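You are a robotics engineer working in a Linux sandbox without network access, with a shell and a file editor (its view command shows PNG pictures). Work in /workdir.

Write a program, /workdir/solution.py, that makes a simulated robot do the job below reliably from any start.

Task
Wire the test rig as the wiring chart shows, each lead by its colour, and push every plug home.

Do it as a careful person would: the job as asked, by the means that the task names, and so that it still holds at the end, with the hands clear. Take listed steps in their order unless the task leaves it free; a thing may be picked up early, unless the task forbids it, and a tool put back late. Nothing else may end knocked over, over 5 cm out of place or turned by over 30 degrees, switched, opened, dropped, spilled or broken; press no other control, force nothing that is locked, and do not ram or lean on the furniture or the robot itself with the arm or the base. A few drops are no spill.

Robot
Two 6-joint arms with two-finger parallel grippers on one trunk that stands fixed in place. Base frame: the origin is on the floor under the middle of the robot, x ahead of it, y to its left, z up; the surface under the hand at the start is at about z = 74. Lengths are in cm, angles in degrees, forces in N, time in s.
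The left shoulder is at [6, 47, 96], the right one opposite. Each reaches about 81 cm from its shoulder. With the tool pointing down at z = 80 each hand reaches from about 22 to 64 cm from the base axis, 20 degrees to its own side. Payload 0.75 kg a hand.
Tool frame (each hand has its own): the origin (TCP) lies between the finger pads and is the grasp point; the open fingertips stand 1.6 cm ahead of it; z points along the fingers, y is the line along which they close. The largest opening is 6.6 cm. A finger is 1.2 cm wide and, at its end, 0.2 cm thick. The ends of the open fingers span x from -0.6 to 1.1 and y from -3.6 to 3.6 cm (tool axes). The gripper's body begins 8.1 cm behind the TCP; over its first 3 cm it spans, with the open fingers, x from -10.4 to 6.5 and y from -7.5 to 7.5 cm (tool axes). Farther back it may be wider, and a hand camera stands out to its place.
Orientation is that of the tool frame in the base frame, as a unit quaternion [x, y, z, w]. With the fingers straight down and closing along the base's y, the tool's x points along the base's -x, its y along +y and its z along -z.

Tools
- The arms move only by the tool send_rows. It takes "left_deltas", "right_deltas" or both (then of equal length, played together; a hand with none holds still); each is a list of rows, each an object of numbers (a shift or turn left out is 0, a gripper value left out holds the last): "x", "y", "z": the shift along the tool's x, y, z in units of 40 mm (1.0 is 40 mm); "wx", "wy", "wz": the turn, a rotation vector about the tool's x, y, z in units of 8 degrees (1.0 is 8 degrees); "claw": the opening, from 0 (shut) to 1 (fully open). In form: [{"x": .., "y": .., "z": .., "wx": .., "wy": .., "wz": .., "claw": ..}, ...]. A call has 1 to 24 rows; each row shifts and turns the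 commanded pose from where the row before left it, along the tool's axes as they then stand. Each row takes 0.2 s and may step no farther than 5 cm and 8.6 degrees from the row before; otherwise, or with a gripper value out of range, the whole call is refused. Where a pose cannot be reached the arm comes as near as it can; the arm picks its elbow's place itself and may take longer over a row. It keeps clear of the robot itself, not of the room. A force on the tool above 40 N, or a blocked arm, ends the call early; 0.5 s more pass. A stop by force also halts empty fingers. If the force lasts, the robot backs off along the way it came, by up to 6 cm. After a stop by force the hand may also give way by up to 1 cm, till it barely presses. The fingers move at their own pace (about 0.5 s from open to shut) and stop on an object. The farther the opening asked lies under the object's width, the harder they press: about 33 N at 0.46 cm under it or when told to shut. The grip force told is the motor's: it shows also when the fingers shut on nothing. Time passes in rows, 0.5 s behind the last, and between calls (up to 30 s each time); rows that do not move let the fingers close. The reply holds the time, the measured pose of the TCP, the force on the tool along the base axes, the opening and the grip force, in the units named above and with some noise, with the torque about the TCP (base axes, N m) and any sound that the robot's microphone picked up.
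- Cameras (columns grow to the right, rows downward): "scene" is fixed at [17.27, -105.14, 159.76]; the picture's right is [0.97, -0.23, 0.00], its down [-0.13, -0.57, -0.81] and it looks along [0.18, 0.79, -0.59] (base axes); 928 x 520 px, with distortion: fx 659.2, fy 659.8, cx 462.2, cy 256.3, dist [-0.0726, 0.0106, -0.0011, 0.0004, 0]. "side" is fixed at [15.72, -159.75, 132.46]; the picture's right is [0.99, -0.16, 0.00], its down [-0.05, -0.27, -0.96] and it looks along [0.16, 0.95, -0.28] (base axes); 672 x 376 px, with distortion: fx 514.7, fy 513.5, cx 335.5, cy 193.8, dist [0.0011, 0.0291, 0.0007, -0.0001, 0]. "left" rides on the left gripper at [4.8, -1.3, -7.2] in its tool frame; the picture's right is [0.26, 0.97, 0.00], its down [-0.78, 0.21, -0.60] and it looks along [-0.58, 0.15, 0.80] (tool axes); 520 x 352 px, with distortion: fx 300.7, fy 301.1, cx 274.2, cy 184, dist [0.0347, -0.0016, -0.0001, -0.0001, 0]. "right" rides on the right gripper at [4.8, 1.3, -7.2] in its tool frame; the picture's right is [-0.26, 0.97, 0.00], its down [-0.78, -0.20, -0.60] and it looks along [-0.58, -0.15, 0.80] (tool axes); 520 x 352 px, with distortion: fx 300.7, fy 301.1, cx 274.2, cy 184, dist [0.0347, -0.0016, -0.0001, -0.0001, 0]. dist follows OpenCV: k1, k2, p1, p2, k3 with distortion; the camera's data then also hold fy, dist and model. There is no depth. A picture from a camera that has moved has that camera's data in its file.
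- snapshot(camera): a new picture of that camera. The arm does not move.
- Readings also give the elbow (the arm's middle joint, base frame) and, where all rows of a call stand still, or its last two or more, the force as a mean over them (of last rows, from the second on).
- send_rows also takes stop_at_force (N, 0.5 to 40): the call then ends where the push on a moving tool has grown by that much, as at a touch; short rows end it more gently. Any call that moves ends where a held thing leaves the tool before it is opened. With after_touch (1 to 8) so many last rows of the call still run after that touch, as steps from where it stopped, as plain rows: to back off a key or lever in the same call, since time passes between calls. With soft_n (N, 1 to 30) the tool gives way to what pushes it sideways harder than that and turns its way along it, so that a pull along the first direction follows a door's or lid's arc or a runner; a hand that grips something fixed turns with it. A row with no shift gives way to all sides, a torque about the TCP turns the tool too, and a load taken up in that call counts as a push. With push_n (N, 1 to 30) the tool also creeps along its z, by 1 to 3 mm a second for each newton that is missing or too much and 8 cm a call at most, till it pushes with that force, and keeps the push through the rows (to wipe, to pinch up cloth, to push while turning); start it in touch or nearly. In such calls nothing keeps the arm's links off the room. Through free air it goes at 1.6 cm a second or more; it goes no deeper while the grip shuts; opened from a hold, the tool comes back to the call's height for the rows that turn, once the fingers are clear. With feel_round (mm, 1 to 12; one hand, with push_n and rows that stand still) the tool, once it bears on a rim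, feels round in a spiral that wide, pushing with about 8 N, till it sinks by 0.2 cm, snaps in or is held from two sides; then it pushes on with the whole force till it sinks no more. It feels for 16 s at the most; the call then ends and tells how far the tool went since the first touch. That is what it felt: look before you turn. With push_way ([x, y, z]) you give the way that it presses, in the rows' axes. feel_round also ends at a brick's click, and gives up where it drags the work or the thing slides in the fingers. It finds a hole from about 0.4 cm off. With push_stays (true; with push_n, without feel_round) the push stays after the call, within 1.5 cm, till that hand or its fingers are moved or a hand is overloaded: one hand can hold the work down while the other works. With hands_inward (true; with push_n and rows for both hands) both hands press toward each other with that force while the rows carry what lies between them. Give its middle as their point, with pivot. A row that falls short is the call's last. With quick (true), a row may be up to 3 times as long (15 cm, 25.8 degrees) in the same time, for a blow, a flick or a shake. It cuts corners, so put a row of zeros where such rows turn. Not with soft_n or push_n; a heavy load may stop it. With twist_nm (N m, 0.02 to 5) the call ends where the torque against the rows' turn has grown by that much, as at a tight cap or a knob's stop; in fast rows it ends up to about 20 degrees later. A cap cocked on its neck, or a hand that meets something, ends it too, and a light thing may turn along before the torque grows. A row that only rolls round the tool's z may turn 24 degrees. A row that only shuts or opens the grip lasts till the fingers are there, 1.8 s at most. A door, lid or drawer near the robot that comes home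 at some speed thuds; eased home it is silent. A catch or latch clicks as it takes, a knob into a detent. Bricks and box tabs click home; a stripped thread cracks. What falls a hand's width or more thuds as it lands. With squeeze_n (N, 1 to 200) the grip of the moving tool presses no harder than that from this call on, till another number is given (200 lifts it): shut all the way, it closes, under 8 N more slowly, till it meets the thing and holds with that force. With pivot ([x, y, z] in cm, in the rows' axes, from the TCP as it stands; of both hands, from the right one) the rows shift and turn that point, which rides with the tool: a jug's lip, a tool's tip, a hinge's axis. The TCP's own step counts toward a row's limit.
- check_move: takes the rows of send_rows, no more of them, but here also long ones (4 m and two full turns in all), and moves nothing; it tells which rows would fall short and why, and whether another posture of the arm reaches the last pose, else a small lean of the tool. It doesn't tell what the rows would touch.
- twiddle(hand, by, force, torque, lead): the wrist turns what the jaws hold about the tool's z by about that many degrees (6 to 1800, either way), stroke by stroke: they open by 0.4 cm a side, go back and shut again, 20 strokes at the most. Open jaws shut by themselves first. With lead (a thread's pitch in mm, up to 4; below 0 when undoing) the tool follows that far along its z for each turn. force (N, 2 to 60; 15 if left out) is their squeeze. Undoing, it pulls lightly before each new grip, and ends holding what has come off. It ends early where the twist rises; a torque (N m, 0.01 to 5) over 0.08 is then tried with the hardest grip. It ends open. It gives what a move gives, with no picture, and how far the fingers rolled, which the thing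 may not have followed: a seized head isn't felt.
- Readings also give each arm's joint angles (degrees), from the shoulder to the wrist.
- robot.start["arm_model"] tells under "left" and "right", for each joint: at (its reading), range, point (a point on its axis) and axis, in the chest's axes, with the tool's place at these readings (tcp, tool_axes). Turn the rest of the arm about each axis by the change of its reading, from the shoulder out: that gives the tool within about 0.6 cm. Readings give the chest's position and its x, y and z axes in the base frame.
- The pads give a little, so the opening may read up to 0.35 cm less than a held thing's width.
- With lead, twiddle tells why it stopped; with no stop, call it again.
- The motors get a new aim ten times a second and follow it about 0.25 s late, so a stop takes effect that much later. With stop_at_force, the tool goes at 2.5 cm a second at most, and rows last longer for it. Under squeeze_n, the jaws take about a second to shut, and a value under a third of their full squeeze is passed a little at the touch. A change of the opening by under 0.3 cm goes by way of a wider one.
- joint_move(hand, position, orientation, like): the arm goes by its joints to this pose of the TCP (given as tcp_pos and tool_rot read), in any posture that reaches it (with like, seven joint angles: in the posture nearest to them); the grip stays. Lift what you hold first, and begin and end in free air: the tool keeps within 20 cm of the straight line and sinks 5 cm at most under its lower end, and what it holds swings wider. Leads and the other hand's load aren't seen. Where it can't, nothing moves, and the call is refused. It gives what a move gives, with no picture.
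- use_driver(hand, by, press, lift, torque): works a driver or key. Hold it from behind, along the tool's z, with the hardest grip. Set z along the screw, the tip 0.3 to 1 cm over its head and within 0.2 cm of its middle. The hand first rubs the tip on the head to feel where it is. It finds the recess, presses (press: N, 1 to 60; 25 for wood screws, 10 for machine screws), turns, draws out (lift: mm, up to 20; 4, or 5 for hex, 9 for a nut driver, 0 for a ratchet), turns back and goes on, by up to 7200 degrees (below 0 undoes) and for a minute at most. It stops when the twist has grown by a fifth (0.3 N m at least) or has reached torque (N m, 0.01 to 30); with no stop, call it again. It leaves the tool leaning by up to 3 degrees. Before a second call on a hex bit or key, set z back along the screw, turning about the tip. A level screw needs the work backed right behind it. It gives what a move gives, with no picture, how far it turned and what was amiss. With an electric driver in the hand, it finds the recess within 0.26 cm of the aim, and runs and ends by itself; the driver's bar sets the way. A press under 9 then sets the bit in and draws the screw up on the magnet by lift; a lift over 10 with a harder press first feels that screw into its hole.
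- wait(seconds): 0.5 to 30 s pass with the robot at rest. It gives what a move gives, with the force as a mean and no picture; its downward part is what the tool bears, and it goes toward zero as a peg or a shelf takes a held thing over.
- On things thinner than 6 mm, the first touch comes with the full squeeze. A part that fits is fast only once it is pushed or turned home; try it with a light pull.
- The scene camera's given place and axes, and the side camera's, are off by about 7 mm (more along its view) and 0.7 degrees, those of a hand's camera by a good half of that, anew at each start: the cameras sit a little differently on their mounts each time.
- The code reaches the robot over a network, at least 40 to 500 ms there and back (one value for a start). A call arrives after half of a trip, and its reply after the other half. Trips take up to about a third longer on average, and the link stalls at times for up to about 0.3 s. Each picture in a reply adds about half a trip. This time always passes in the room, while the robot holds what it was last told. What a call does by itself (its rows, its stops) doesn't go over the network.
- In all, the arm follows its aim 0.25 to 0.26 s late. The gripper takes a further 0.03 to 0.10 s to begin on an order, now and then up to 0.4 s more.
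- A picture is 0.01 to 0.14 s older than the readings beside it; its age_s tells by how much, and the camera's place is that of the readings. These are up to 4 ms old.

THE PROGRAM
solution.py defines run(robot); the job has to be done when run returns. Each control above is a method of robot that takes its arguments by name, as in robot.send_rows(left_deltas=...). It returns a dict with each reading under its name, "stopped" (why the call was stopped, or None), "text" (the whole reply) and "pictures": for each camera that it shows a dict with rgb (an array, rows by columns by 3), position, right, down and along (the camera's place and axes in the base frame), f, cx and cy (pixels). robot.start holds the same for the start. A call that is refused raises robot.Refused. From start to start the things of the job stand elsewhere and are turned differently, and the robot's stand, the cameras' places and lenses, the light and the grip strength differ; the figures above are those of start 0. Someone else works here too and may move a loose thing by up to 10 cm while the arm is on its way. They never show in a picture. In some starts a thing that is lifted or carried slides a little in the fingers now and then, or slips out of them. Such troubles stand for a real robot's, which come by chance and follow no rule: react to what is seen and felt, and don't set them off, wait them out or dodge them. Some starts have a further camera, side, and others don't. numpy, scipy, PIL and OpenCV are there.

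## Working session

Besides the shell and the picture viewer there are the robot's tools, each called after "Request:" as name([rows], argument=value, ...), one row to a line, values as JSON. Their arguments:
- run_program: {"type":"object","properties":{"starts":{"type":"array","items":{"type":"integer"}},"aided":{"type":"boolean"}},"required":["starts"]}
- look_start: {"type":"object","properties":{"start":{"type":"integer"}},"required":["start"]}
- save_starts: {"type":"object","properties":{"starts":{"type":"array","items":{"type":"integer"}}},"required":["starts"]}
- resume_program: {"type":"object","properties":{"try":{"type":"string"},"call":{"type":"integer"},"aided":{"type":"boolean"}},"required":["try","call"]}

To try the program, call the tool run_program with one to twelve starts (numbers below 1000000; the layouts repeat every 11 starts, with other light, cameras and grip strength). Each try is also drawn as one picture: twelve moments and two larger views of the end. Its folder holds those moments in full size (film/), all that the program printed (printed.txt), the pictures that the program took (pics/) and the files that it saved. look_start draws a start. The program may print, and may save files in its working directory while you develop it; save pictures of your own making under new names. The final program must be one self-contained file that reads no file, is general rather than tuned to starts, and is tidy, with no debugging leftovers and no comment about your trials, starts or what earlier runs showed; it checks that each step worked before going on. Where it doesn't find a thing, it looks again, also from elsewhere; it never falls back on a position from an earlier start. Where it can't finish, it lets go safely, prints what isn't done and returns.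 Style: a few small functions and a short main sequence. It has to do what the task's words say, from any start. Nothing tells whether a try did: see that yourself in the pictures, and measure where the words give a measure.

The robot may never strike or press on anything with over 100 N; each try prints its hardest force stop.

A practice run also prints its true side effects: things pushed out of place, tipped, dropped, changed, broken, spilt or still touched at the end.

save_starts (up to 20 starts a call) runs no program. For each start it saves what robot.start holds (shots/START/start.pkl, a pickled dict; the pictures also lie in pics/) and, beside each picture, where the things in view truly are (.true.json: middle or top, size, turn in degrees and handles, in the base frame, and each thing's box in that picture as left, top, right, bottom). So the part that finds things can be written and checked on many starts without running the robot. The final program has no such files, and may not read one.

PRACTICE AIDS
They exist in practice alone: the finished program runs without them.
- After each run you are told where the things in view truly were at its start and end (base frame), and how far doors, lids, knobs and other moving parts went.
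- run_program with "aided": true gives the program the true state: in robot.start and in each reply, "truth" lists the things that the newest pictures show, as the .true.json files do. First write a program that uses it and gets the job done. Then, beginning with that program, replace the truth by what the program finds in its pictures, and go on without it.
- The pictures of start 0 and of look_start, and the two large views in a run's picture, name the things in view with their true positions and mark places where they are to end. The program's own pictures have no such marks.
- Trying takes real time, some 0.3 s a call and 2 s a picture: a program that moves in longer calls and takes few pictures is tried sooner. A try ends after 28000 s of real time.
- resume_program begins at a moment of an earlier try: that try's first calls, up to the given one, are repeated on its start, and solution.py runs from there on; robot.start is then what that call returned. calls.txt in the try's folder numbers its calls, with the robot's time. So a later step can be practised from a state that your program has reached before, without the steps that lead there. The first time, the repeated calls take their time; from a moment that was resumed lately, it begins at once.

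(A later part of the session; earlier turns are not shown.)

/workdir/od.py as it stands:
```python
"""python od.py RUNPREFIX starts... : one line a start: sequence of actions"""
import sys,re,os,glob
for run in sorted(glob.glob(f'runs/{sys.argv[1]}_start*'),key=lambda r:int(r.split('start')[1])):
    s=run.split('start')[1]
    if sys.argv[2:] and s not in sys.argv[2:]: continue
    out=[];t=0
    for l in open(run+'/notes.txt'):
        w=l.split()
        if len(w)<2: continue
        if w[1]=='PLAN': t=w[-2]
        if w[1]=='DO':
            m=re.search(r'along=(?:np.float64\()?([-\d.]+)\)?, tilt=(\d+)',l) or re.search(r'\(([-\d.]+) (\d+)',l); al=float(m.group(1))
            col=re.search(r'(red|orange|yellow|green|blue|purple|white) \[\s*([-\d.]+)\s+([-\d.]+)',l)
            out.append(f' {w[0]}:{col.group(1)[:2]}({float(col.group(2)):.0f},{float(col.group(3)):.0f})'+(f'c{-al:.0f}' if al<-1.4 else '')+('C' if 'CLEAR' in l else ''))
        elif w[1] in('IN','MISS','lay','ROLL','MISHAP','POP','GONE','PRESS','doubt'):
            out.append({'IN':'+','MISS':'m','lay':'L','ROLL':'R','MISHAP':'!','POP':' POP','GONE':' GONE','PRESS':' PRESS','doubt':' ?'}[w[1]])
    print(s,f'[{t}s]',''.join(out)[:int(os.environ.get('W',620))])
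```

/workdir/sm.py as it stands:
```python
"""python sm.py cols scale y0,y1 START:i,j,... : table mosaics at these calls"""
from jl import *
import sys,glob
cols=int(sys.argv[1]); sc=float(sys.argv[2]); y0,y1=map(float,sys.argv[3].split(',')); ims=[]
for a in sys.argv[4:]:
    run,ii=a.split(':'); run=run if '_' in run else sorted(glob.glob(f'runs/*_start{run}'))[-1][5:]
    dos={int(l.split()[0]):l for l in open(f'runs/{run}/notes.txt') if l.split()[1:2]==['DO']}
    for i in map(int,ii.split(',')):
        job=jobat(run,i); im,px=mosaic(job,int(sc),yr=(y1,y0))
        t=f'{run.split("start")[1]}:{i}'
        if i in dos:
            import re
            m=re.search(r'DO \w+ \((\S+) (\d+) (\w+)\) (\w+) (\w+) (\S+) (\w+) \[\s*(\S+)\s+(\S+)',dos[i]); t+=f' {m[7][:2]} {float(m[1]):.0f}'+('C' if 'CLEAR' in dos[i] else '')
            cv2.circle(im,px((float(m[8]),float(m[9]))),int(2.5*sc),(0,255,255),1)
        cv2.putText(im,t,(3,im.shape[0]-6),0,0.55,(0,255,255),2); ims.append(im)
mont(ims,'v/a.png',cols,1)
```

Request:
run_program(starts=[44,45,46,47,48,49,50,51,52,53,54])

```text
start 44: the program ran to its end; ended at 1010 s after 711 calls; force stops 0; side effects: none; picture: runs/024_start44/film.png
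truly, at the start (base frame, cm): red lead middle [36.0, 39.3, 74.3]; red plug middle [48.0, 42.7, 74.6], turned -89.0 degrees; red plug middle [48.2, 36.5, 74.6], turned -89.0 degrees; orange lead middle [35.6, 17.7, 74.7]; orange plug middle [47.8, 17.8, 74.6], turned -101.0 degrees; orange plug middle [46.6, 11.7, 74.6], turned -101.0 degrees; blue lead middle [26.2, 18.0, 74.2]; blue plug middle [36.3, 25.7, 74.7], turned -67.0 degrees; blue plug middle [38.7, 20.0, 74.7], turned -67.0 degrees; white lead middle [34.0, -6.0, 74.3]; white plug middle [46.5, -5.2, 74.6], turned -100.0 degrees; white plug middle [45.4, -11.3, 74.6], turned -100.0 degrees; purple lead middle [39.1, 7.8, 74.3]; purple plug middle [51.6, 6.4, 74.6], turned -111.0 degrees; purple plug middle [49.4, 0.6, 74.6], turned -111.0 degrees; green lead middle [36.4, -37.9, 74.3]
truly, at the end (base frame, cm): red lead middle [44.8, 23.8, 76.6]; red plug middle [53.8, 10.4, 77.2], turned -90.0 degrees; red plug middle [53.8, 37.3, 77.2], turned -89.0 degrees; orange lead middle [42.0, 36.8, 75.7]; orange plug middle [53.8, 41.7, 77.2], turned -90.0 degrees; orange plug middle [53.8, 30.2, 77.2], turned -90.0 degrees; blue lead middle [42.6, 15.9, 75.5]; blue plug middle [54.0, 25.8, 77.2], turned -90.0 degrees; blue plug middle [54.0, 6.0, 77.2], turned -90.0 degrees; white lead middle [42.2, 10.1, 75.6]; white plug middle [53.8, 18.3, 77.3], turned -89.0 degrees; white plug middle [53.8, 1.6, 77.2], turned -90.0 degrees; purple lead middle [41.9, -8.6, 75.5]; purple plug middle [53.7, -2.8, 77.2], turned -90.0 degrees; purple plug middle [53.7, -15.0, 77.3], turned -91.0 degrees; green lead middle [43.8, -15.1, 75.8]

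start 45: the program ran to its end; ended at 1029 s after 682 calls; force stops 0; side effects: none; picture: runs/024_start45/film.png
truly, at the start (base frame, cm): red lead middle [33.1, 37.8, 74.3]; red plug middle [44.9, 42.1, 74.6], turned -85.0 degrees; red plug middle [45.5, 35.9, 74.6], turned -85.0 degrees; orange lead middle [37.8, 18.1, 74.8]; orange plug middle [50.1, 19.4, 74.6], turned -99.0 degrees; orange plug middle [49.1, 13.2, 74.6], turned -99.0 degrees; blue lead middle [29.7, 17.3, 74.3]; blue plug middle [41.8, 21.0, 74.7], turned -87.0 degrees; blue plug middle [42.1, 14.8, 74.7], turned -87.0 degrees; white lead middle [34.2, -5.6, 74.4]; white plug middle [47.0, -6.9, 74.6], turned -110.0 degrees; white plug middle [44.1, -12.6, 74.6], turned -108.0 degrees; purple lead middle [33.7, -1.0, 74.4]; purple plug middle [44.1, 6.1, 74.6], turned -73.0 degrees; purple plug middle [46.0, 0.2, 74.6], turned -72.0 degrees; green lead middle [34.8, -38.9, 74.3]
truly, at the end (base frame, cm): red lead middle [44.7, 23.9, 76.6]; red plug middle [53.8, 10.4, 77.2], turned -90.0 degrees; red plug middle [53.8, 37.3, 77.2], turned -89.0 degrees; orange lead middle [42.0, 36.2, 75.7]; orange plug middle [53.8, 41.7, 77.2], turned -90.0 degrees; orange plug middle [53.7, 30.2, 77.3], turned -90.0 degrees; blue lead middle [42.5, 16.0, 75.6]; blue plug middle [54.0, 25.8, 77.2], turned -89.0 degrees; blue plug middle [54.0, 6.0, 77.3], turned -91.0 degrees; white lead middle [42.2, 10.1, 75.6]; white plug middle [53.8, 18.3, 77.3], turned -89.0 degrees; white plug middle [53.8, 1.6, 77.2], turned -90.0 degrees; purple lead middle [41.9, -8.7, 75.4]; purple plug middle [53.7, -2.8, 77.2], turned -89.0 degrees; purple plug middle [53.7, -15.1, 77.3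], turned -91.0 degrees; green lead middle [43.8, -15.1, 75.8]

start 46: the program ran to its end; ended at 1102 s after 730 calls; force stops 0; side effects: none; picture: runs/024_start46/film.png
truly, at the start (base frame, cm): red lead middle [37.5, 41.0, 74.4]; red plug middle [50.2, 45.3, 74.6], turned -82.0 degrees; red plug middle [48.7, 40.0, 74.6], turned -80.0 degrees; orange lead middle [31.5, 15.1, 74.3]; orange plug middle [43.4, 19.3, 74.6], turned -85.0 degrees; orange plug middle [43.9, 13.1, 74.6], turned -85.0 degrees; blue lead middle [41.0, 33.4, 74.4]; blue plug middle [53.4, 33.9, 74.7], turned -103.0 degrees; blue plug middle [52.6, 27.8, 74.7], turned -102.0 degrees; white lead middle [38.5, -9.0, 74.3]; white plug middle [50.4, -5.4, 74.6], turned -87.0 degrees; white plug middle [50.7, -11.6, 74.6], turned -87.0 degrees; purple lead middle [40.2, 3.0, 74.3]; purple plug middle [52.0, 7.2, 74.6], turned -85.0 degrees; purple plug middle [52.6, 1.0, 74.6], turned -85.0 degrees; green lead middle [29.4, -33.2, 74.4]
truly, at the end (base frame, cm): red lead middle [44.7, 23.8, 76.5]; red plug middle [53.8, 10.4, 77.2], turned -90.0 degrees; red plug middle [53.8, 37.3, 77.2], turned -90.0 degrees; orange lead middle [41.9, 36.4, 75.5]; orange plug middle [53.8, 41.7, 77.2], turned -90.0 degrees; orange plug middle [53.8, 30.2, 77.2], turned -90.0 degrees; blue lead middle [42.6, 16.1, 75.4]; blue plug middle [53.9, 25.8, 77.2], turned -89.0 degrees; blue plug middle [54.0, 6.0, 77.2], turned -90.0 degrees; white lead middle [42.2, 10.0, 75.6]; white plug middle [53.7, 18.3, 77.2], turned -89.0 degrees; white plug middle [53.8, 1.6, 77.3], turned -90.0 degrees; purple lead middle [42.0, -8.6, 75.5]; purple plug middle [53.8, -2.8, 77.2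], turned -90.0 degrees; purple plug middle [53.8, -15.1, 77.3], turned -90.0 degrees; green lead middle [43.8, -15.0, 75.8]

start 47: the program ran to its end; ended at 989 s after 629 calls; force stops 0; side effects: none; picture: runs/024_start47/film.png
truly, at the start (base frame, cm): red lead middle [34.0, 35.4, 74.4]; red plug middle [42.3, 44.9, 74.6], turned -59.0 degrees; red plug middle [45.6, 39.7, 74.6], turned -58.0 degrees; orange lead middle [33.7, 14.4, 74.3]; orange plug middle [44.4, 17.5, 74.6], turned -70.0 degrees; orange plug middle [46.5, 11.7, 74.6], turned -70.0 degrees; blue lead middle [29.1, 31.9, 74.4]; blue plug middle [41.9, 33.2, 74.7], turned -97.0 degrees; blue plug middle [40.7, 27.0, 74.7], turned -99.0 degrees; white lead middle [35.6, -5.9, 74.3]; white plug middle [47.4, -1.8, 74.6], turned -86.0 degrees; white plug middle [47.9, -8.0, 74.6], turned -86.0 degrees; purple lead middle [27.2, 9.1, 74.3]; purple plug middle [39.8, 8.7, 74.6], turned -106.0 degrees; purple plug middle [38.0, 2.7, 74.6], turned -106.0 degrees; green lead middle [34.8, -21.3, 74.3]
truly, at the end (base frame, cm): red lead middle [38.8, 28.8, 75.5]; red plug middle [48.8, 42.3, 77.2], turned -90.0 degrees; red plug middle [48.8, 15.4, 77.2], turned -91.0 degrees; orange lead middle [38.3, 41.0, 75.7]; orange plug middle [48.8, 35.2, 77.2], turned -90.0 degrees; orange plug middle [48.8, 46.7, 77.3], turned -90.0 degrees; blue lead middle [37.6, 20.8, 75.4]; blue plug middle [49.0, 30.8, 77.2], turned -90.0 degrees; blue plug middle [49.0, 11.0, 77.2], turned -91.0 degrees; white lead middle [37.3, 15.1, 75.7]; white plug middle [48.8, 23.3, 77.3], turned -90.0 degrees; white plug middle [48.8, 6.6, 77.3], turned -90.0 degrees; purple lead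 middle [36.9, -3.5, 75.5]; purple plug middle [48.7, 2.2, 77.3], turned -91.0 degrees; purple plug middle [48.8, -10.0, 77.2], turned -91.0 degrees; green lead middle [37.1, -9.5, 75.6]

start 48: the program ran to its end; ended at 904 s after 604 calls; force stops 0; side effects: none; picture: runs/024_start48/film.png
truly, at the start (base frame, cm): red lead middle [28.0, 47.7, 74.3]; red plug middle [40.2, 44.9, 74.6], turned -117.0 degrees; red plug middle [37.3, 39.4, 74.6], turned -117.0 degrees; orange lead middle [27.4, 25.8, 74.4]; orange plug middle [39.0, 20.8, 74.7], turned -118.0 degrees; orange plug middle [35.1, 16.2, 74.7], turned -128.0 degrees; blue lead middle [31.0, 24.3, 74.4]; blue plug middle [40.3, 33.0, 74.7], turned -65.0 degrees; blue plug middle [43.2, 27.4, 74.7], turned -60.0 degrees; white lead middle [26.2, -9.9, 74.3]; white plug middle [36.8, -3.3, 74.6], turned -72.0 degrees; white plug middle [38.7, -9.2, 74.6], turned -72.0 degrees; purple lead middle [34.0, 3.6, 74.3]; purple plug middle [46.6, 3.7, 74.6], turned -104.0 degrees; purple plug middle [45.1, -2.3, 74.6], turned -104.0 degrees; green lead middle [35.6, -36.4, 74.3]
truly, at the end (base frame, cm): red lead middle [39.7, 28.9, 76.7]; red plug middle [48.8, 15.4, 77.2], turned -90.0 degrees; red plug middle [48.8, 42.3, 77.2], turned -89.0 degrees; orange lead middle [36.9, 41.5, 75.5]; orange plug middle [48.8, 46.7, 77.2], turned -90.0 degrees; orange plug middle [48.8, 35.2, 77.3], turned -90.0 degrees; blue lead middle [39.7, 21.1, 75.8]; blue plug middle [49.0, 11.0, 77.3], turned -91.0 degrees; blue plug middle [49.0, 30.8, 77.2], turned -90.0 degrees; white lead middle [37.2, 15.1, 75.6]; white plug middle [48.8, 23.2, 77.3], turned -89.0 degrees; white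 plug middle [48.8, 6.6, 77.2], turned -91.0 degrees; purple lead middle [37.0, -4.3, 75.5]; purple plug middle [48.8, 2.2, 77.2], turned -90.0 degrees; purple plug middle [48.8, -10.1, 77.2], turned -90.0 degrees; green lead middle [38.8, -10.1, 75.8]

start 49: the program ran to its end; ended at 893 s after 602 calls; force stops 0; side effects: none; picture: runs/024_start49/film.png
truly, at the start (base frame, cm): red lead middle [27.8, 41.5, 74.3]; red plug middle [39.5, 45.8, 74.6], turned -84.0 degrees; red plug middle [40.1, 39.6, 74.6], turned -84.0 degrees; orange lead middle [27.9, 16.3, 74.5]; orange plug middle [39.0, 11.0, 75.1], turned -128.0 degrees; orange plug middle [36.9, 7.9, 74.7], turned -120.0 degrees; blue lead middle [34.4, 13.7, 74.3]; blue plug middle [46.3, 18.6, 74.7], turned -88.0 degrees; blue plug middle [46.9, 12.3, 74.7], turned -80.0 degrees; white lead middle [29.9, -5.5, 74.3]; white plug middle [42.4, -5.4, 74.6], turned -104.0 degrees; white plug middle [40.9, -11.5, 74.6], turned -104.0 degrees; purple lead middle [34.4, 3.4, 74.3]; purple plug middle [46.6, 6.2, 74.6], turned -90.0 degrees; purple plug middle [46.4, 0.0, 74.6], turned -92.0 degrees; green lead middle [31.0, -34.7, 74.3]
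truly, at the end (base frame, cm): red lead middle [39.6, 24.0, 76.6]; red plug middle [48.7, 10.4, 77.3], turned -90.0 degrees; red plug middle [48.8, 37.3, 77.2], turned -89.0 degrees; orange lead middle [37.0, 36.7, 76.0]; orange plug middle [48.8, 41.7, 77.3], turned -89.0 degrees; orange plug middle [48.8, 30.2, 77.2], turned 167.0 degrees; blue lead middle [37.5, 15.7, 75.6]; blue plug middle [48.9, 25.8, 77.2], turned -90.0 degrees; blue plug middle [48.9, 6.0, 77.2], turned -90.0 degrees; white lead middle [37.2, 10.1, 75.7]; white plug middle [48.8, 18.3, 77.3], turned -89.0 degrees; white plug middle [48.7, 1.6, 77.2], turned -90.0 degrees; purple lead middle [36.9, -8.6, 75.6]; purple plug middle [48.7, -2.8, 77.3], turned -90.0 degrees; purple plug middle [48.8, -15.1, 77.3], turned -91.0 degrees; green lead middle [38.8, -15.1, 75.8]

start 50: the program ran to its end; ended at 1148 s after 830 calls; force stops 0; side effects: none; picture: runs/024_start50/film.png
truly, at the start (base frame, cm): red lead middle [34.5, 52.2, 74.3]; red plug middle [46.9, 50.2, 74.6], turned -113.0 degrees; red plug middle [44.4, 44.5, 74.6], turned -113.0 degrees; orange lead middle [31.5, 16.3, 74.4]; orange plug middle [42.5, 22.3, 74.6], turned -75.0 degrees; orange plug middle [44.1, 16.3, 74.6], turned -76.0 degrees; blue lead middle [35.8, 27.0, 74.3]; blue plug middle [47.2, 32.5, 74.7], turned -79.0 degrees; blue plug middle [48.4, 26.5, 74.7], turned -79.0 degrees; white lead middle [34.8, -0.8, 74.3]; white plug middle [47.1, -3.4, 74.6], turned -116.0 degrees; white plug middle [44.4, -8.9, 74.6], turned -116.0 degrees; purple lead middle [40.6, 12.4, 74.3]; purple plug middle [52.8, 9.6, 74.6], turned -117.0 degrees; purple plug middle [50.0, 4.1,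 74.6], turned -117.0 degrees; green lead middle [39.3, -21.5, 74.4]
truly, at the end (base frame, cm): red lead middle [44.8, 28.8, 76.7]; red plug middle [53.8, 15.4, 77.2], turned -90.0 degrees; red plug middle [53.8, 42.3, 77.3], turned -89.0 degrees; orange lead middle [41.9, 41.3, 75.5]; orange plug middle [53.8, 46.7, 77.2], turned -90.0 degrees; orange plug middle [53.8, 35.2, 77.2], turned -90.0 degrees; blue lead middle [42.5, 20.7, 75.6]; blue plug middle [54.0, 30.8, 77.3], turned -89.0 degrees; blue plug middle [53.9, 11.0, 77.2], turned -90.0 degrees; white lead middle [42.3, 15.2, 75.5]; white plug middle [53.8, 23.3, 77.2], turned -90.0 degrees; white plug middle [53.8, 6.6, 77.2], turned -91.0 degrees; purple lead middle [41.9, -3.3, 75.6]; purple plug middle [53.7, 2.3, 77.2], turned -92.0 degrees; purple plug middle [53.8, -10.1, 77.2], turned -91.0 degrees; green lead middle [42.2, -9.7, 75.5]

start 51: the program ran to its end; ended at 1453 s after 844 calls; force stops 0; side effects: none; picture: runs/024_start51/film.png
truly, at the start (base frame, cm): red lead middle [35.5, 49.0, 74.3]; red plug middle [48.0, 48.0, 74.6], turned -109.0 degrees; red plug middle [46.0, 42.1, 74.6], turned -109.0 degrees; orange lead middle [29.0, 13.9, 74.3]; orange plug middle [38.4, 22.8, 74.6], turned -59.0 degrees; orange plug middle [40.5, 17.3, 74.7], turned -59.0 degrees; blue lead middle [34.7, 31.8, 74.3]; blue plug middle [46.7, 36.0, 74.7], turned -85.0 degrees; blue plug middle [47.2, 29.8, 74.7], turned -85.0 degrees; white lead middle [27.4, -8.0, 74.3]; white plug middle [38.2, -1.6, 74.6], turned -74.0 degrees; white plug middle [39.9, -7.6, 74.6], turned -74.0 degrees; purple lead middle [35.0, 8.2, 74.4]; purple plug middle [47.2, 10.9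, 74.6], turned -89.0 degrees; purple plug middle [47.2, 4.9, 74.6], turned -93.0 degrees; green lead middle [35.8, -35.1, 74.3]
truly, at the end (base frame, cm): red lead middle [39.9, 28.9, 76.6]; red plug middle [48.8, 15.4, 77.3], turned -90.0 degrees; red plug middle [48.8, 42.3, 77.2], turned -90.0 degrees; orange lead middle [38.1, 40.8, 75.7]; orange plug middle [48.8, 35.2, 77.2], turned -90.0 degrees; orange plug middle [48.8, 46.7, 77.3], turned -89.0 degrees; blue lead middle [37.6, 21.0, 75.5]; blue plug middle [49.0, 30.8, 77.3], turned -90.0 degrees; blue plug middle [48.9, 11.0, 77.3], turned -90.0 degrees; white lead middle [39.0, 14.6, 75.8]; white plug middle [48.8, 6.6, 77.2], turned -90.0 degrees; white plug middle [48.8, 23.2, 77.2], turned -89.0 degrees; purple lead middle [36.9, -4.0, 75.5]; purple plug middle [48.8, 2.2, 77.3], turned -89.0 degrees; purple plug middle [48.8, -10.1, 77.2], turned -91.0 degrees; green lead middle [35.8, -35.3, 74.3]
Not wired: CONTROLLER socket 5
Not wired: DRIVE socket 1
Not wired: STOP socket 1

start 52: the program ran to its end; ended at 1278 s after 913 calls; force stops 0; side effects: none; picture: runs/024_start52/film.png
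truly, at the start (base frame, cm): red lead middle [27.8, 52.1, 74.3]; red plug middle [40.0, 49.2, 74.6], turned -118.0 degrees; red plug middle [37.1, 43.8, 74.6], turned -118.0 degrees; orange lead middle [33.7, 23.7, 74.3]; orange plug middle [46.2, 24.6, 74.6], turned -100.0 degrees; orange plug middle [45.1, 18.5, 74.6], turned -100.0 degrees; blue lead middle [35.0, 40.0, 74.3]; blue plug middle [47.6, 40.2, 74.7], turned -103.0 degrees; blue plug middle [46.3, 34.2, 74.7], turned -103.0 degrees; white lead middle [31.8, 2.5, 74.3]; white plug middle [43.9, -0.8, 74.6], turned -115.0 degrees; white plug middle [40.7, -6.1, 74.6], turned -119.0 degrees; purple lead middle [33.3, 6.4, 74.3]; purple plug middle [44.6, 11.4, 74.6], turned -84.0 degrees; purple plug middle [46.0, 5.3, 74.6], turned -82.0 degrees; green lead middle [27.9, -34.0, 74.3]
truly, at the end (base frame, cm): red lead middle [39.7, 28.9, 76.6]; red plug middle [48.8, 15.4, 77.2], turned -90.0 degrees; red plug middle [48.8, 42.3, 77.2], turned -90.0 degrees; orange lead middle [36.9, 41.4, 75.5]; orange plug middle [48.8, 46.7, 77.2], turned -90.0 degrees; orange plug middle [48.8, 35.2, 77.2], turned -90.0 degrees; blue lead middle [37.6, 20.8, 75.6]; blue plug middle [49.0, 30.8, 77.3], turned -90.0 degrees; blue plug middle [49.0, 11.0, 77.2], turned -90.0 degrees; white lead middle [37.2, 15.0, 75.5]; white plug middle [48.7, 23.3, 77.3], turned -89.0 degrees; white plug middle [48.8, 6.6, 77.2], turned -91.0 degrees; purple lead middle [36.9, -4.4, 75.5]; purple plug middle [48.7, 2.2, 77.2], turned -89.0 degrees; purple plug middle [48.7, -10.1, 77.2], turned -90.0 degrees; green lead middle [38.7, -10.2, 75.8]
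Trouble: a finger came down on something

start 53: the program ran to its end; ended at 1033 s after 686 calls; force stops 0; side effects: none; picture: runs/024_start53/film.png
truly, at the start (base frame, cm): red lead middle [34.9, 32.2, 74.3]; red plug middle [44.3, 40.4, 74.6], turned -63.0 degrees; red plug middle [47.1, 34.9, 74.6], turned -63.0 degrees; orange lead middle [32.8, 8.6, 74.4]; orange plug middle [45.3, 9.5, 74.6], turned -100.0 degrees; orange plug middle [44.2, 3.3, 74.6], turned -100.0 degrees; blue lead middle [35.3, 22.4, 74.3]; blue plug middle [47.0, 27.3, 74.7], turned -82.0 degrees; blue plug middle [48.0, 21.1, 74.7], turned -82.0 degrees; white lead middle [31.5, -11.2, 74.4]; white plug middle [42.0, -4.1, 74.6], turned -69.0 degrees; white plug middle [43.8, -10.0, 74.6], turned -70.0 degrees; purple lead middle [40.4, 5.3, 74.3]; purple plug middle [52.8, 5.1, 74.6], turned -106.0 degrees; purple plug middle [51.3, -0.9, 74.6], turned -105.0 degrees; green lead middle [30.8, -37.5, 74.3]
truly, at the end (base frame, cm): red lead middle [44.8, 23.9, 76.7]; red plug middle [53.8, 10.4, 77.3], turned -90.0 degrees; red plug middle [53.8, 37.3, 77.3], turned -90.0 degrees; orange lead middle [43.0, 35.8, 75.6]; orange plug middle [53.7, 30.2, 77.2], turned -90.0 degrees; orange plug middle [53.8, 41.7, 77.2], turned -89.0 degrees; blue lead middle [42.6, 16.0, 75.5]; blue plug middle [54.0, 25.8, 77.2], turned -90.0 degrees; blue plug middle [54.0, 6.0, 77.3], turned -90.0 degrees; white lead middle [42.2, 10.1, 75.7]; white plug middle [53.8, 18.3, 77.3], turned -90.0 degrees; white plug middle [53.8, 1.6, 77.2], turned -90.0 degrees; purple lead middle [41.9, -8.6, 75.6]; purple plug middle [53.7, -2.8, 77.2], turned -89.0 degrees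; purple plug middle [53.7, -15.1, 77.3], turned -90.0 degrees; green lead middle [42.2, -14.6, 75.6]

start 54: the program ran to its end; ended at 1412 s after 796 calls; force stops 0; side effects: none; picture: runs/024_start54/film.png
truly, at the start (base frame, cm): red lead middle [37.9, 40.7, 74.3]; red plug middle [50.3, 42.6, 74.6], turned -96.0 degrees; red plug middle [49.6, 36.4, 74.6], turned -96.0 degrees; orange lead middle [36.9, 7.8, 74.5]; orange plug middle [45.3, 17.1, 74.7], turned -59.0 degrees; orange plug middle [48.7, 11.9, 74.6], turned -55.0 degrees; blue lead middle [39.7, 13.3, 74.4]; blue plug middle [48.1, 22.8, 74.7], turned -54.0 degrees; blue plug middle [51.5, 17.6, 74.7], turned -56.0 degrees; white lead middle [38.5, -15.9, 74.3]; white plug middle [47.1, -7.0, 74.6], turned -58.0 degrees; white plug middle [50.5, -12.1, 74.6], turned -58.0 degrees; purple lead middle [35.7, 6.4, 74.8]; purple plug middle [48.2, 7.0, 74.7], turned -102.0 degrees; purple plug middle [47.0, 0.8, 74.6], turned -100.0 degrees; green lead middle [36.9, -32.2, 74.3]
truly, at the end (base frame, cm): red lead middle [36.2, 48.2, 74.3]; red plug middle [47.9, 53.2, 74.6], turned -76.0 degrees; red plug middle [48.3, 47.3, 74.6], turned -87.0 degrees; orange lead middle [45.5, 29.3, 75.5]; orange plug middle [53.8, 41.6, 77.2], turned -87.0 degrees; orange plug middle [53.8, 30.2, 77.2], turned -94.0 degrees; blue lead middle [45.1, 28.1, 75.1]; blue plug middle [47.8, 43.5, 74.7], turned -7.0 degrees; blue plug middle [47.9, 34.3, 75.0], turned 9.0 degrees; white lead middle [36.1, -21.3, 74.3]; white plug middle [48.4, -20.2, 74.6], turned -94.0 degrees; white plug middle [47.9, -25.5, 74.6], turned -100.0 degrees; purple lead middle [38.5, 16.9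, 75.2]; purple plug middle [34.9, -3.1, 74.7], turned -178.0 degrees; purple plug middle [50.6, 32.7, 74.6], turned -71.0 degrees; green lead middle [36.9, -32.2, 74.3]
The plug has come out of FORCE socket 1
Not wired: SUPPLY socket 2
Not wired: SCANNER socket 2
Not wired: CAMERA socket 1
Not wired: CONTROLLER socket 1
Not wired: CONTROLLER socket 2
Not wired: CONTROLLER socket 3
Not wired: CONTROLLER socket 4
Not wired: CONTROLLER socket 5
Not wired: FORCE socket 1
Not wired: DRIVE socket 1
Not wired: DRIVE socket 2
Not wired: STOP socket 1
```

```bash
cd /workdir; sed -i "s/+('C' if 'CLEAR' in l else ''))/+('F' if 'FOLD' in l else 'C' if 'CLEAR' in l else ''))/" od.py; W=1500 python od.py 024; grep -l Traceback runs/024*/printed.txt
```

```text
44 [884s]  54:gr(-7,-43)CL 70:gr(-7,-37)CL 93:re(-7,41)CL 109:re(-8,36)CL 136:ye(-5,-21)+ 162:ye(-5,-18)+ 199:or(-7,16)+ 224:or(-10,11)+ 262:pu(-6,-1)CL 278:pu(-9,-2)CL 299:pu(-7,1)CL 330:bl(-18,24)mmm+ 377:bl(-14,15)m+ 415:wh(-9,-7)m+ 450:wh(-10,-11)m+ 487:re(-7,46)+ 511:re(-7,52)+ 540:pu(-7,-18)+ 564:pu(-8,-22)+ 591:gr(-7,-42)+ 617:gr(-8,-46)+ PRESS PRESS PRESS
45 [968s]  54:wh(-8,-9)FL 84:ye(-10,-27)CL 101:ye(-14,-26)CL 128:pu(-9,-1)CL 145:pu(-12,1)CL 177:wh(-5,2)CL 193:wh(-11,-14)CL 222:re(-10,41)CL 236:re(-10,35)CL 258:or(-5,18)+ 282:or(-8,11)+ 317:bl(-14,19)c3L 343:bl(-18,24)+ 366:bl(-11,16)+ 400:wh(-8,-1)+ 429:wh(-7,-6)+ 459:re(-7,46)+ 483:re(-8,51)+ 510:pu(-7,-20)+ 535:pu(-8,-24)+ 561:gr(-8,-37)+ 585:gr(-8,-43)+ 615:ye(-7,-49)+ 640:ye(-9,-51)+
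46 [1041s]  53:re(-7,38)FL 78:gr(-15,-41)CL 92:gr(-13,-33)CL 116:ye(-7,-25)+ 143:ye(-10,-20)+ 176:wh(-5,-13)CL 201:pu(-3,-1)c3CL 217:pu(-6,-3)CL 236:pu(-6,2)CL 267:bl(-3,26)CL 284:bl(-6,35)CL 321:re(-5,44)CL 337:re(-8,31)CL 360:or(-12,18)+ 385:or(-11,13)+ 420:wh(-6,-7)CL 445:bl(-7,6)+ 470:bl(-9,2)+ 504:wh(-7,-4)+ 534:wh(-7,-10)+ 565:re(-7,46)+ 589:re(-12,52)+ 616:pu(-7,-17)+ 641:pu(-8,-22)+ 667:gr(-7,-42)+ 691:gr(-8,-47)+
47 [914s]  54:ye(-10,-24)CL 71:ye(-12,-20)CL 99:pu(-12,-4)CL 118:pu(-9,-0)CL 150:or(-4,5)CL 166:or(-6,11)CL 194:bl(-10,20)+ 219:bl(-9,25)+ 255:re(-5,33)+ 281:re(-9,37)+ 312:or(-7,3)m+ 345:or(-10,-0)+ 378:wh(-3,-8)m+ 413:wh(-5,-10)+ 444:pu(-7,-21)+ 469:pu(-8,-25)+ 497:gr(-4,-32)+ 522:gr(-8,-36)+ 553:ye(-7,-43)+ 578:ye(-8,-47)m+
48 [843s]  53:or(-11,14)FL 79:bl(-11,27)FL 103:re(-10,38)CL 117:re(-13,33)CL 142:gr(-2,-44)CL 158:gr(-5,-39)CL 180:ye(-7,-22)+ 212:ye(-9,-20)+ 248:or(-11,22)+ 271:or(-15,10)+ 309:bl(-7,21)+ 332:bl(-5,16)+ 365:wh(-13,-10)+ 394:wh(-10,-13)+ 429:pu(-5,-9)+ 456:pu(-4,-3)+ 481:gr(-7,-42)+ 507:gr(-8,-47)+ 536:re(-7,46)m+ 567:re(-8,51)+
49 [821s]  54:gr(-9,-43)CL 70:gr(-7,-37)CL 93:re(-11,44)CL 109:re(-10,38)CL 130:ye(-12,-24)+ 157:ye(-9,-19)m+ 198:or(-11,9)+ 224:or(-14,7)+ 264:pu(-4,-2)CL 282:pu(-7,-0)CL 313:bl(-3,11)+ 337:bl(-4,17)+ 366:wh(-8,-7)+ 394:wh(-10,-11)+ 425:re(-7,46)+ 451:re(-8,51)+ 477:pu(-7,-17)+ 503:pu(-8,-22)+ 529:gr(-7,-42)+ 554:gr(-8,-47)m+
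50 [1095s]  53:re(-8,44)CL 67:re(-11,38)CL 90:or(-13,16)CL 107:or(-11,11)CL 140:wh(-8,-10)CL 159:wh(-12,-10)CL 192:gr(-4,-25)CL 208:gr(-5,-29)CL 235:bl(-8,26)CL 251:bl(-7,20)CL 274:ye(-14,-27)mmmmm+ 344:ye(-14,-20)+ 371:gr(-8,-10)m+ 402:gr(-7,-15)+ 432:pu(-5,-2)L 460:pu(-8,-3)L 488:pu(-10,-5)L 514:pu(-11,-4)L 542:pu(-2,3)+ 567:pu(-11,-7)+ 598:wh(-8,14)+ 623:wh(-7,8)+ 652:bl(-7,22)+ 677:bl(-7,26)m+ 712:or(-8,40)m+ 742:or(-7,34)+ 769:re(-7,46)+ 793:re(-8,51)+
51 [1394s]  57:or(-10,11)FL 86:ye(-9,-25)CL 103:ye(-7,-20)CL 130:wh(-15,-17)CL 144:wh(-16,-47)CL 175:pu(-3,-2)CL 191:pu(-6,3)+ 229:or(-12,16)CL 243:or(-9,-0)CL 260:pu(-13,-19)+ 299:bl(-3,23)CL 314:bl(-5,29)CL 338:re(-2,41)CL 354:re(-5,36)CL 378:or(-7,12)+ 402:or(-7,7)+ 440:bl(-7,23)+ 464:bl(-7,17)+ 490:wh(-11,-25)L 514:wh(-12,-30)FL 543:re(-7,46)+ 567:re(-8,52)+ 594:wh(-9,-50)CL 621:wh(-10,-24)L 645:ye(-14,-48)FL 676:wh(-15,-17)L 703:wh(-20,-16)L 730:wh(-15,-11)+ 757:wh(-11,-26)L 772:wh(-10,-9)+ 808:ye(-5,-11)+
52 [1217s]  55:wh(-6,-8)FL 82:pu(-4,-1)CL 99:pu(-8,3)C! 115:re(-10,43)CL 133:re(-13,37)CL 169:bl(-4,28)CL 183:bl(-7,34)CL 207:or(-4,18)CL 223:or(-6,14)CL 253:wh(-5,1)CL 272:gr(-10,-42)CL 286:gr(-11,-36)CL 325:wh(-7,14)+ 353:wh(-9,-11)+ 391:pu(-10,-27)+ 416:pu(-22,10)L 433:pu(-6,-8)+ 467:bl(-8,25)+ 492:bl(-7,28)m+ 529:gr(-7,-42)+ 554:or(-8,41)+ 577:or(-6,35)+ 601:ye(-4,-29)m+ 633:gr(-8,-45)+ 665:re(-7,46)+ 689:re(-8,51)+ 743:ye(-6,-23)c5L 758:ye(-13,-32)c3L 835:ye(-18,-33)c8L 850:ye(-16,-30)L 865:ye(-19,-29)m+
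53 [959s]  53:bl(-7,20)CL 67:bl(-9,26)CL 91:re(-11,39)CL 105:re(-9,34)CL 129:or(-10,8)+ 153:or(-11,3)+ 196:ye(-6,-28)CL 213:ye(-5,-27)CL 241:pu(-4,-3)CL 256:pu(-7,-0)CL 276:pu(-5,1)CL 307:bl(-7,23)+ 331:bl(-8,17)+ 362:wh(-13,-6)L 389:wh(-15,-1)+ 417:wh(-11,-9)+ 446:re(-7,46)+ 471:re(-8,51)+ 497:pu(-7,-20)+ 521:pu(-8,-25)m+ 556:gr(-15,-31)+ 581:gr(-12,-36)+ 609:ye(-7,-50)+ 633:ye(-8,-52)m+
54 [1354s]  53:pu(-8,-1)FL 86:pu(-6,8)FL 117:re(-5,41)CL 133:re(-6,36)CL 157:pu(-4,11)CL 174:pu(-8,28)CL 208:ye(-15,-25)CL 225:ye(-15,-20)CL 252:wh(-5,-14)CL 268:wh(-10,-11)CL 299:pu(-7,-6)L 329:pu(-6,1)+ 354:pu(-9,-9)+ 388:or(-9,12)+ 413:or(-4,3)+ POP GONE PRESS 471:pu(-2,-4)c4CL 488:pu(-6,32)CL 502:pu(-11,31)CL 536:pu(-8,6)LR 570:pu(-11,2)LR 604:pu(-19,2)c3L 640:pu(-11,1)L 674:pu(-13,0)L 700:pu(-13,-1)c5L 727:pu(-6,1)c4L 753:pu(-12,1)LR 779:pu(-22,2)LR
```

```bash
cd /workdir && for s in 51 54; do echo == $s; grep -E " (over|folds|order|DO|lay|MISHAP) " runs/024_start$s/notes.txt | awk '{k=$0; sub(/^[0-9]+ /,"",k); if(k!=p[$2]) print; p[$2]=k}' | cut -c1-230 | head -60; done
```

```text
== 51
20 over 
49 over or>pu@-19,5 ye>wh@-24,-18 pu>or@-24,2 wh>ye@-15,-16
49 folds or(-10,11)>(-9,1,-4) 1.2 ye(-9,-25)>(20,-1,22) 101.1 pu(-3,-2)>(-5,-18,-58) 15.9 wh(-11,-14)>(-11,-21,-12) 1.0
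52 over or>pu@-19,5 pu>or@-24,2
52 folds or(-10,11)>(-9,1,-4) 1.2 pu(-3,-2)>(-5,-18,-58) 15.0
55 folds or(-10,11)>(-9,-0,-10) 2.4 pu(-3,-2)>(-5,-18,-58) 15.0
57 DO left (-0.40 16 False) True True 0.00 orange [-9.79 10.74  0.65] 31.29 -0.33 (CLEAR FOLD [-8.99 -0.34])
62 lay [-9.87 10.9 ] 31.36 [-8.99 -0.34] -10.00
82 over ye>wh@-24,-19 pu>or@-24,2 wh>ye@-15,-16
82 folds ye(-9,-25)>(16,-9,12) 101.0 wh(-10,-14)>(-11,-21,-12) 1.0
84 over pu>or@-24,2
84 order 24.47 ye(-20/-25>-49/-54) pu(4/-2>-20/-26) or(16/-0>3/-2) bl re or wh pu gr ye
86 DO right (-0.40 16 False) True True 0.00 yellow [ -9.22 -25.21   0.61] -19.08 -0.38 (CLEAR [ -7.  -54.5])
91 lay [ -9.14 -25.02] -19.16 [ -7.  -54.5] 0.00
103 DO right (-0.40 16 False) True True 0.00 yellow [ -6.89 -20.37   0.61] 45.35 0.31 (CLEAR [ -7. -49.])
108 lay [ -6.94 -20.48] 45.64 [ -7. -49.] 0.00
126 over ye>gr@-23,-44 ye>wh@-23,-44 pu>or@-24,2 wh>ye@-20,-46
126 folds ye(-10,-51)>(-4,-23,56) 2.9 wh(-16,-47)>(-17,-50,-44) 4.1
126 order 30.49 wh(-17/-47>-26/-31) pu(4/-2>-14/-19) or(16/-0>-1/-6) ye(-49/-51>-49/-55) bl re or pu wh gr ye
128 over ye>gr@-22,-45 ye>wh@-24,-44 gr>wh@-23,-43 pu>or@-24,2 wh>ye@-19,-47
128 folds ye(-10,-51)>(-5,-22,60) 3.8 wh(-16,-47)>(-18,-50,-42) 3.7
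128 order 35.49 wh(-17/-47>-26/-31) pu(4/-2>-14/-19) or(16/-0>-1/-6) ye(-49/-51>-49/-55) bl re or pu wh gr ye
130 DO right (-0.40 16 False) True True 0.00 white [-15.4  -17.42   0.89] 54.94 0.33 (CLEAR [ -7.  -25.5])
135 lay [-15.33 -17.5 ] 54.72 [ -7.  -25.5] 0.00
144 DO right (-0.80 8 False) True True 0.90 white [-15.82 -46.9    0.6 ] -7.66 -0.10 (CLEAR [ -7. -31.])
151 lay [-19.03 -46.38] -7.88 [-10. -31.] 0.00
170 over ye>gr@-12,-45 ye>gr@-18,-39 ye>wh@-22,-35 ye>gr@-23,-42 ye>gr@-19,-46 pu>or@-24,2 wh>ye@-28,-36
170 folds ye(-11,-46)>(-8,-21,36) 11.7 wh(-10,-31)>(-5,-13,52) 12.2
170 order 27.13 pu(4/-2>-14/-19) or(16/-0>-1/-6) bl re or pu wh gr ye
173 over ye>gr@-12,-45 ye>gr@-18,-39 ye>wh@-22,-35 ye>gr@-23,-42 ye>gr@-19,-46 pu>or@-24,1 wh>ye@-28,-36
173 folds ye(-11,-46)>(-5,-21,32) 11.7 wh(-10,-31)>(-4,-14,50) 12.2
173 order 26.63 pu(4/-2>-14/-19) or(16/-0>-1/-6) bl re or pu wh gr ye
175 DO left (-0.80 34 False) True True 0.30 purple [-2.98 -1.7   0.58] -1.19 -2.02 (CLEAR [ -7. -19.])
180 lay [-3.03 -2.03] -1.35 [-13. -19.] -25.00
189 over ye>gr@-12,-45 ye>gr@-18,-39 ye>wh@-22,-35 ye>gr@-23,-42 ye>gr@-19,-46 pu>or@-12,0 wh>ye@-28,-36
189 order 28.25 pu or(16/-0>12/6) bl(29/23>23/18) re(42/36>52/46) or bl wh gr ye re
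191 DO left (-0.40 21 False) True True 0.00 purple [-5.68  3.03  0.59] 26.18 -0.83 -4.40
224 over ye>gr@-12,-45 ye>gr@-18,-39 ye>wh@-22,-35 ye>gr@-23,-43 ye>gr@-19,-46 wh>ye@-28,-36
224 order 24.53 or(16/-0>12/6) bl(29/23>23/18) re(42/36>52/46) pu or bl wh gr ye re
227 order 24.04 or(16/-0>12/6) bl(30/23>23/18) re(42/36>52/46) pu or bl wh gr ye re
229 DO left (-0.40 16 False) True True 0.00 orange [-11.93  16.16   0.65] 31.52 -0.05 (CLEAR [-7.  11.5])
234 lay [-11.9   16.24] 31.83 [-7.  11.5] 0.00
243 DO left (-0.40 16 False) True True 0.00 orange [-9.32 -0.3   0.65] -33.08 0.25 (CLEAR [-7.  6.])
248 lay [-9.3 -0.2] -33.03 [-7.  6.] 0.00
255 order 20.97 pu bl(30/23>23/18) re(42/36>52/46) or bl wh gr ye re
258 order 20.47 pu bl(30/23>23/18) re(42/36>52/46) or bl wh gr ye re
260 DO right (-0.40 21 False) True True 0.00 purple [-12.96 -19.37   0.58] -37.01 -1.91 -16.70
295 folds ye(-11,-46)>(-6,-33,8) 11.6 wh(-10,-31)>(-4,-10,54) 12.3
295 order 22.20 bl(29/23>23/18) re(42/36>52/46) or bl wh gr ye re
297 order 21.64 bl(29/23>23/18) re(42/36>52/46) or bl wh gr ye re
299 DO left (-0.40 16 False) True True 0.00 blue [-3.21 23.26  0.7 ] 5.88 -0.63 (CLEAR [-7.  17.5])
305 lay [-6.59 22.81] 5.84 [-7.  17.5] 0.00
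314 DO left (-0.40 16 False) True True 0.00 blue [-5.13 28.65  0.69] 19.46 -0.41 (CLEAR [-7. 23.])
319 lay [-4.84 28.61] 19.18 [-7. 23.] 0.00
334 folds ye(-11,-46)>(-6,-33,8) 11.6 wh(-10,-31)>(-4,-10,54) 12.1
334 order 19.95 re(41/36>52/46) or bl wh gr ye re
336 order 19.45 re(41/36>52/46) or bl wh gr ye re
338 DO left (-0.40 16 False) True True 0.00 red [-2.19 41.42  0.67] -19.66 -0.95 (CLEAR [-7.  51.5])
343 lay [-2.23 41.52] -19.68 [-7.  51.5] 0.00
354 DO left (-0.40 16 False) True True 0.00 red [-5.28 36.04  0.66] -30.33 0.51 (CLEAR [-7. 46.])
== 54
20 over 
49 over or>pu@-21,9 ye>wh@-24,-20 pu>or@-12,6 pu>bl@-16,7 pu>or@-26,2 pu>or@-20,1
49 folds or(-10,15)>(-4,2,-2) 5.5 pu(-7,5)>(-9,13,20) 7.9 pu(-8,-1)>(-5,31,54) 5.2
51 folds or(-10,15)>(-4,2,-2) 5.4 pu(-7,5)>(-9,13,18) 8.1 pu(-8,-1)>(-5,30,52) 4.6
53 DO left (-0.40 16 False) True True 0.00 purple [-8.19 -0.9   0.58] -9.18 -0.10 (CLEAR FOLD [-4.87 30.01])
59 lay [-8.04 -0.99] -9.37 [-6.39 31.11] 56.00
81 over or>pu@-19,10 ye>wh@-24,-20 bl>or@-23,8 pu>bl@-22,12 pu>bl@-15,9 pu>or@-10,8
81 folds or(-10,16)>(-11,15,30) 11.3 pu(-6,8)>(-5,12,6) 7.8
84 over or>pu@-19,10 ye>wh@-27,-20 bl>or@-23,8 pu>bl@-22,12 pu>bl@-15,9 pu>or@-10,8
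84 folds or(-10,16)>(-11,15,30) 11.3 pu(-7,8)>(-5,11,4) 7.5
86 DO left (0.10 16 False) True True 0.48 purple [-6.46  7.5   0.59] -4.96 -0.72 (CLEAR FOLD [-4.65 11.31])
92 lay [-6.64  7.47] -5.26 [-4.65 11.31] 4.00
112 over or>pu@-16,12 ye>wh@-24,-20 bl>or@-23,8 pu>bl@-21,13 pu>bl@-11,11
112 order 30.85 re(41/35>52/46) or(16/10>42/36) pu(30/11>6/1) ye(-19/-25>-44/-50) wh(-9/-14>-22/-28) pu bl or wh gr ye re
115 order 30.35 re(41/35>52/46) or(16/10>42/36) pu(30/11>6/1) or ye(-19/-25>-44/-50) wh(-9/-14>-22/-28) pu bl wh gr ye re
117 DO left (-0.40 16 False) True True 0.00 red [-5.04 41.01  0.67] -6.51 -0.25 (CLEAR [-7.  51.5])
122 lay [-5.14 41.22] -6.69 [-7.  51.5] 0.00
133 DO left (-0.40 16 False) True True 0.00 red [-6.35 35.56  0.65] -33.47 0.21 (CLEAR [-7. 46.])
138 lay [-6.58 35.55] -33.18 [-7. 46.] 0.00
153 over ye>wh@-24,-20 bl>or@-23,8
153 order 24.66 pu(30/11>4/-2) ye(-19/-25>-44/-50) bl(21/16>28/22) wh(-9/-14>-22/-28) pu or(16/10>38/33) bl or wh gr ye re
155 over or>pu@-16,12 ye>wh@-24,-20 bl>or@-23,8 pu>bl@-21,13 pu>bl@-11,11 pu>or@-6,11
155 folds or(-10,16)>(-10,16,32) 11.5 pu(-4,11)>(-4,19,30) 8.6
155 order 29.66 pu(30/11>3/-2) ye(-19/-25>-44/-50) wh(-9/-14>-22/-28) bl(21/16>28/22) pu or(16/10>38/33) bl or wh gr ye re
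157 DO left (-0.40 16 False) True True 0.00 purple [-4.34 10.64  1.93] -5.11 -19.93 (CLEAR [-7.  -2.5])
163 lay [-4.3  11.04] -5.02 [-10.   -2.5] 0.00
174 DO left (-0.40 16 False) True True 0.00 purple [-7.67 28.28  0.6 ] 75.75 -2.05 (CLEAR [-7.  3.])
179 lay [-7.58 28.38] 76.11 [-7.  3.] 0.00
204 over or>pu@-20,9 ye>wh@-24,-20 pu>or@-18,2 pu>or@-23,7 pu>bl@-17,7 pu>or@-16,4
204 folds or(-10,16)>(-11,15,32) 11.5 pu(-7,1)>(-8,29,58) 10.2 pu(-7,-6)>(-5,19,34) 12.5
204 order 21.42 ye(-19/-25>-44/-50) wh(-9/-14>-22/-28) or pu bl wh gr ye re
206 order 21.04 ye(-19/-25>-44/-50) wh(-9/-14>-22/-28) or pu bl wh gr ye re
208 DO right (-0.40 16 False) True True 0.00 yellow [-15.31 -25.15   0.63] 5.11 -0.51 (CLEAR [ -7.  -49.5])
213 lay [-15.14 -24.85] 5.59 [ -7.  -49.5] 0.00
225 DO right (-0.80 16 False) True True 0.30 yellow [-15.37 -19.79   0.6 ] 70.48 0.27 (CLEAR [ -7. -44.])
231 lay [-16.37 -22.86] 70.51 [ -7. -44.] 0.00
248 over or>pu@-20,9 pu>or@-18,2 pu>or@-23,7 pu>bl@-17,7 pu>or@-16,4
248 folds or(-10,16)>(-11,15,32) 11.5 pu(-7,1)>(-5,28,52) 10.1 pu(-7,-6)>(-5,19,34) 12.5
248 order 17.58 wh(-9/-14>-22/-28) pu or bl wh gr ye re
250 order 17.09 wh(-9/-14>-22/-28) or pu bl wh gr ye re
252 DO right (-0.40 16 False) True True 0.00 white [ -5.   -13.84   0.58] 30.49 -0.25 (CLEAR [ -7.  -27.5])
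257 lay [ -5.08 -13.88] 30.21 [ -7.  -27.5] 0.00
268 DO right (-0.40 16 False) True True 0.00 white [-10.05 -10.66   0.59] 41.13 -0.43 (CLEAR [ -7. -22.])
273 lay [ -9.94 -10.55] 40.92 [ -7. -22.] 0.00
293 over or>pu@-20,9 pu>or@-18,2 pu>or@-24,7 pu>bl@-18,7 pu>or@-16,4
293 folds or(-10,16)>(-10,16,32) 11.7 pu(-7,1)>(-5,27,50) 10.1 pu(-7,-5)>(-5,19,34) 11.8
293 order 15.18 pu or bl wh gr ye re
296 order 14.68 pu or bl re wh gr ye
299 DO left (-0.40 26 False) True False 0.80 purple [-6.93 -5.58  0.59] -40.06 -1.68 -16.70
305 lay [-7.16 -5.57] -40.24 [-9. -9.] -40.24
325 over or>pu@-19,8 pu>or@-19,1 pu>or@-23,6 pu>bl@-23,7 pu>bl@-17,6 pu>or@-16,3
325 folds or(-10,16)>(-11,15,34) 11.5 pu(-6,1)>(-8,27,58) 10.2 pu(-9,-9)>(-5,19,38) 12.0
325 order 14.81 pu or bl wh gr ye re
327 over or>pu@-19,8 pu>or@-19,1 pu>or@-23,6 pu>bl@-23,7 pu>bl@-17,6 pu>or@-16,4
327 folds or(-10,16)>(-11,15,34) 11.5 pu(-6,1)>(-8,27,58) 10.1 pu(-9,-9)>(-5,19,36) 12.0
329 DO right (-0.40 35 False) True True 0.40 purple [-6.27  0.75  0.56] 8.43 -2.11 -4.40
350 over 
350 order 7.02 pu or bl wh gr ye re
352 over bl>or@-20,5 pu>or@-14,4
352 order 12.40 pu bl(21/16>28/22) or(16/10>38/33) bl wh or gr ye re
```

```bash
cd /workdir && python sm.py 3 8 -50,25 51:53,84,101,128,142,173,189,227,297
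```

```text
(no output)
```

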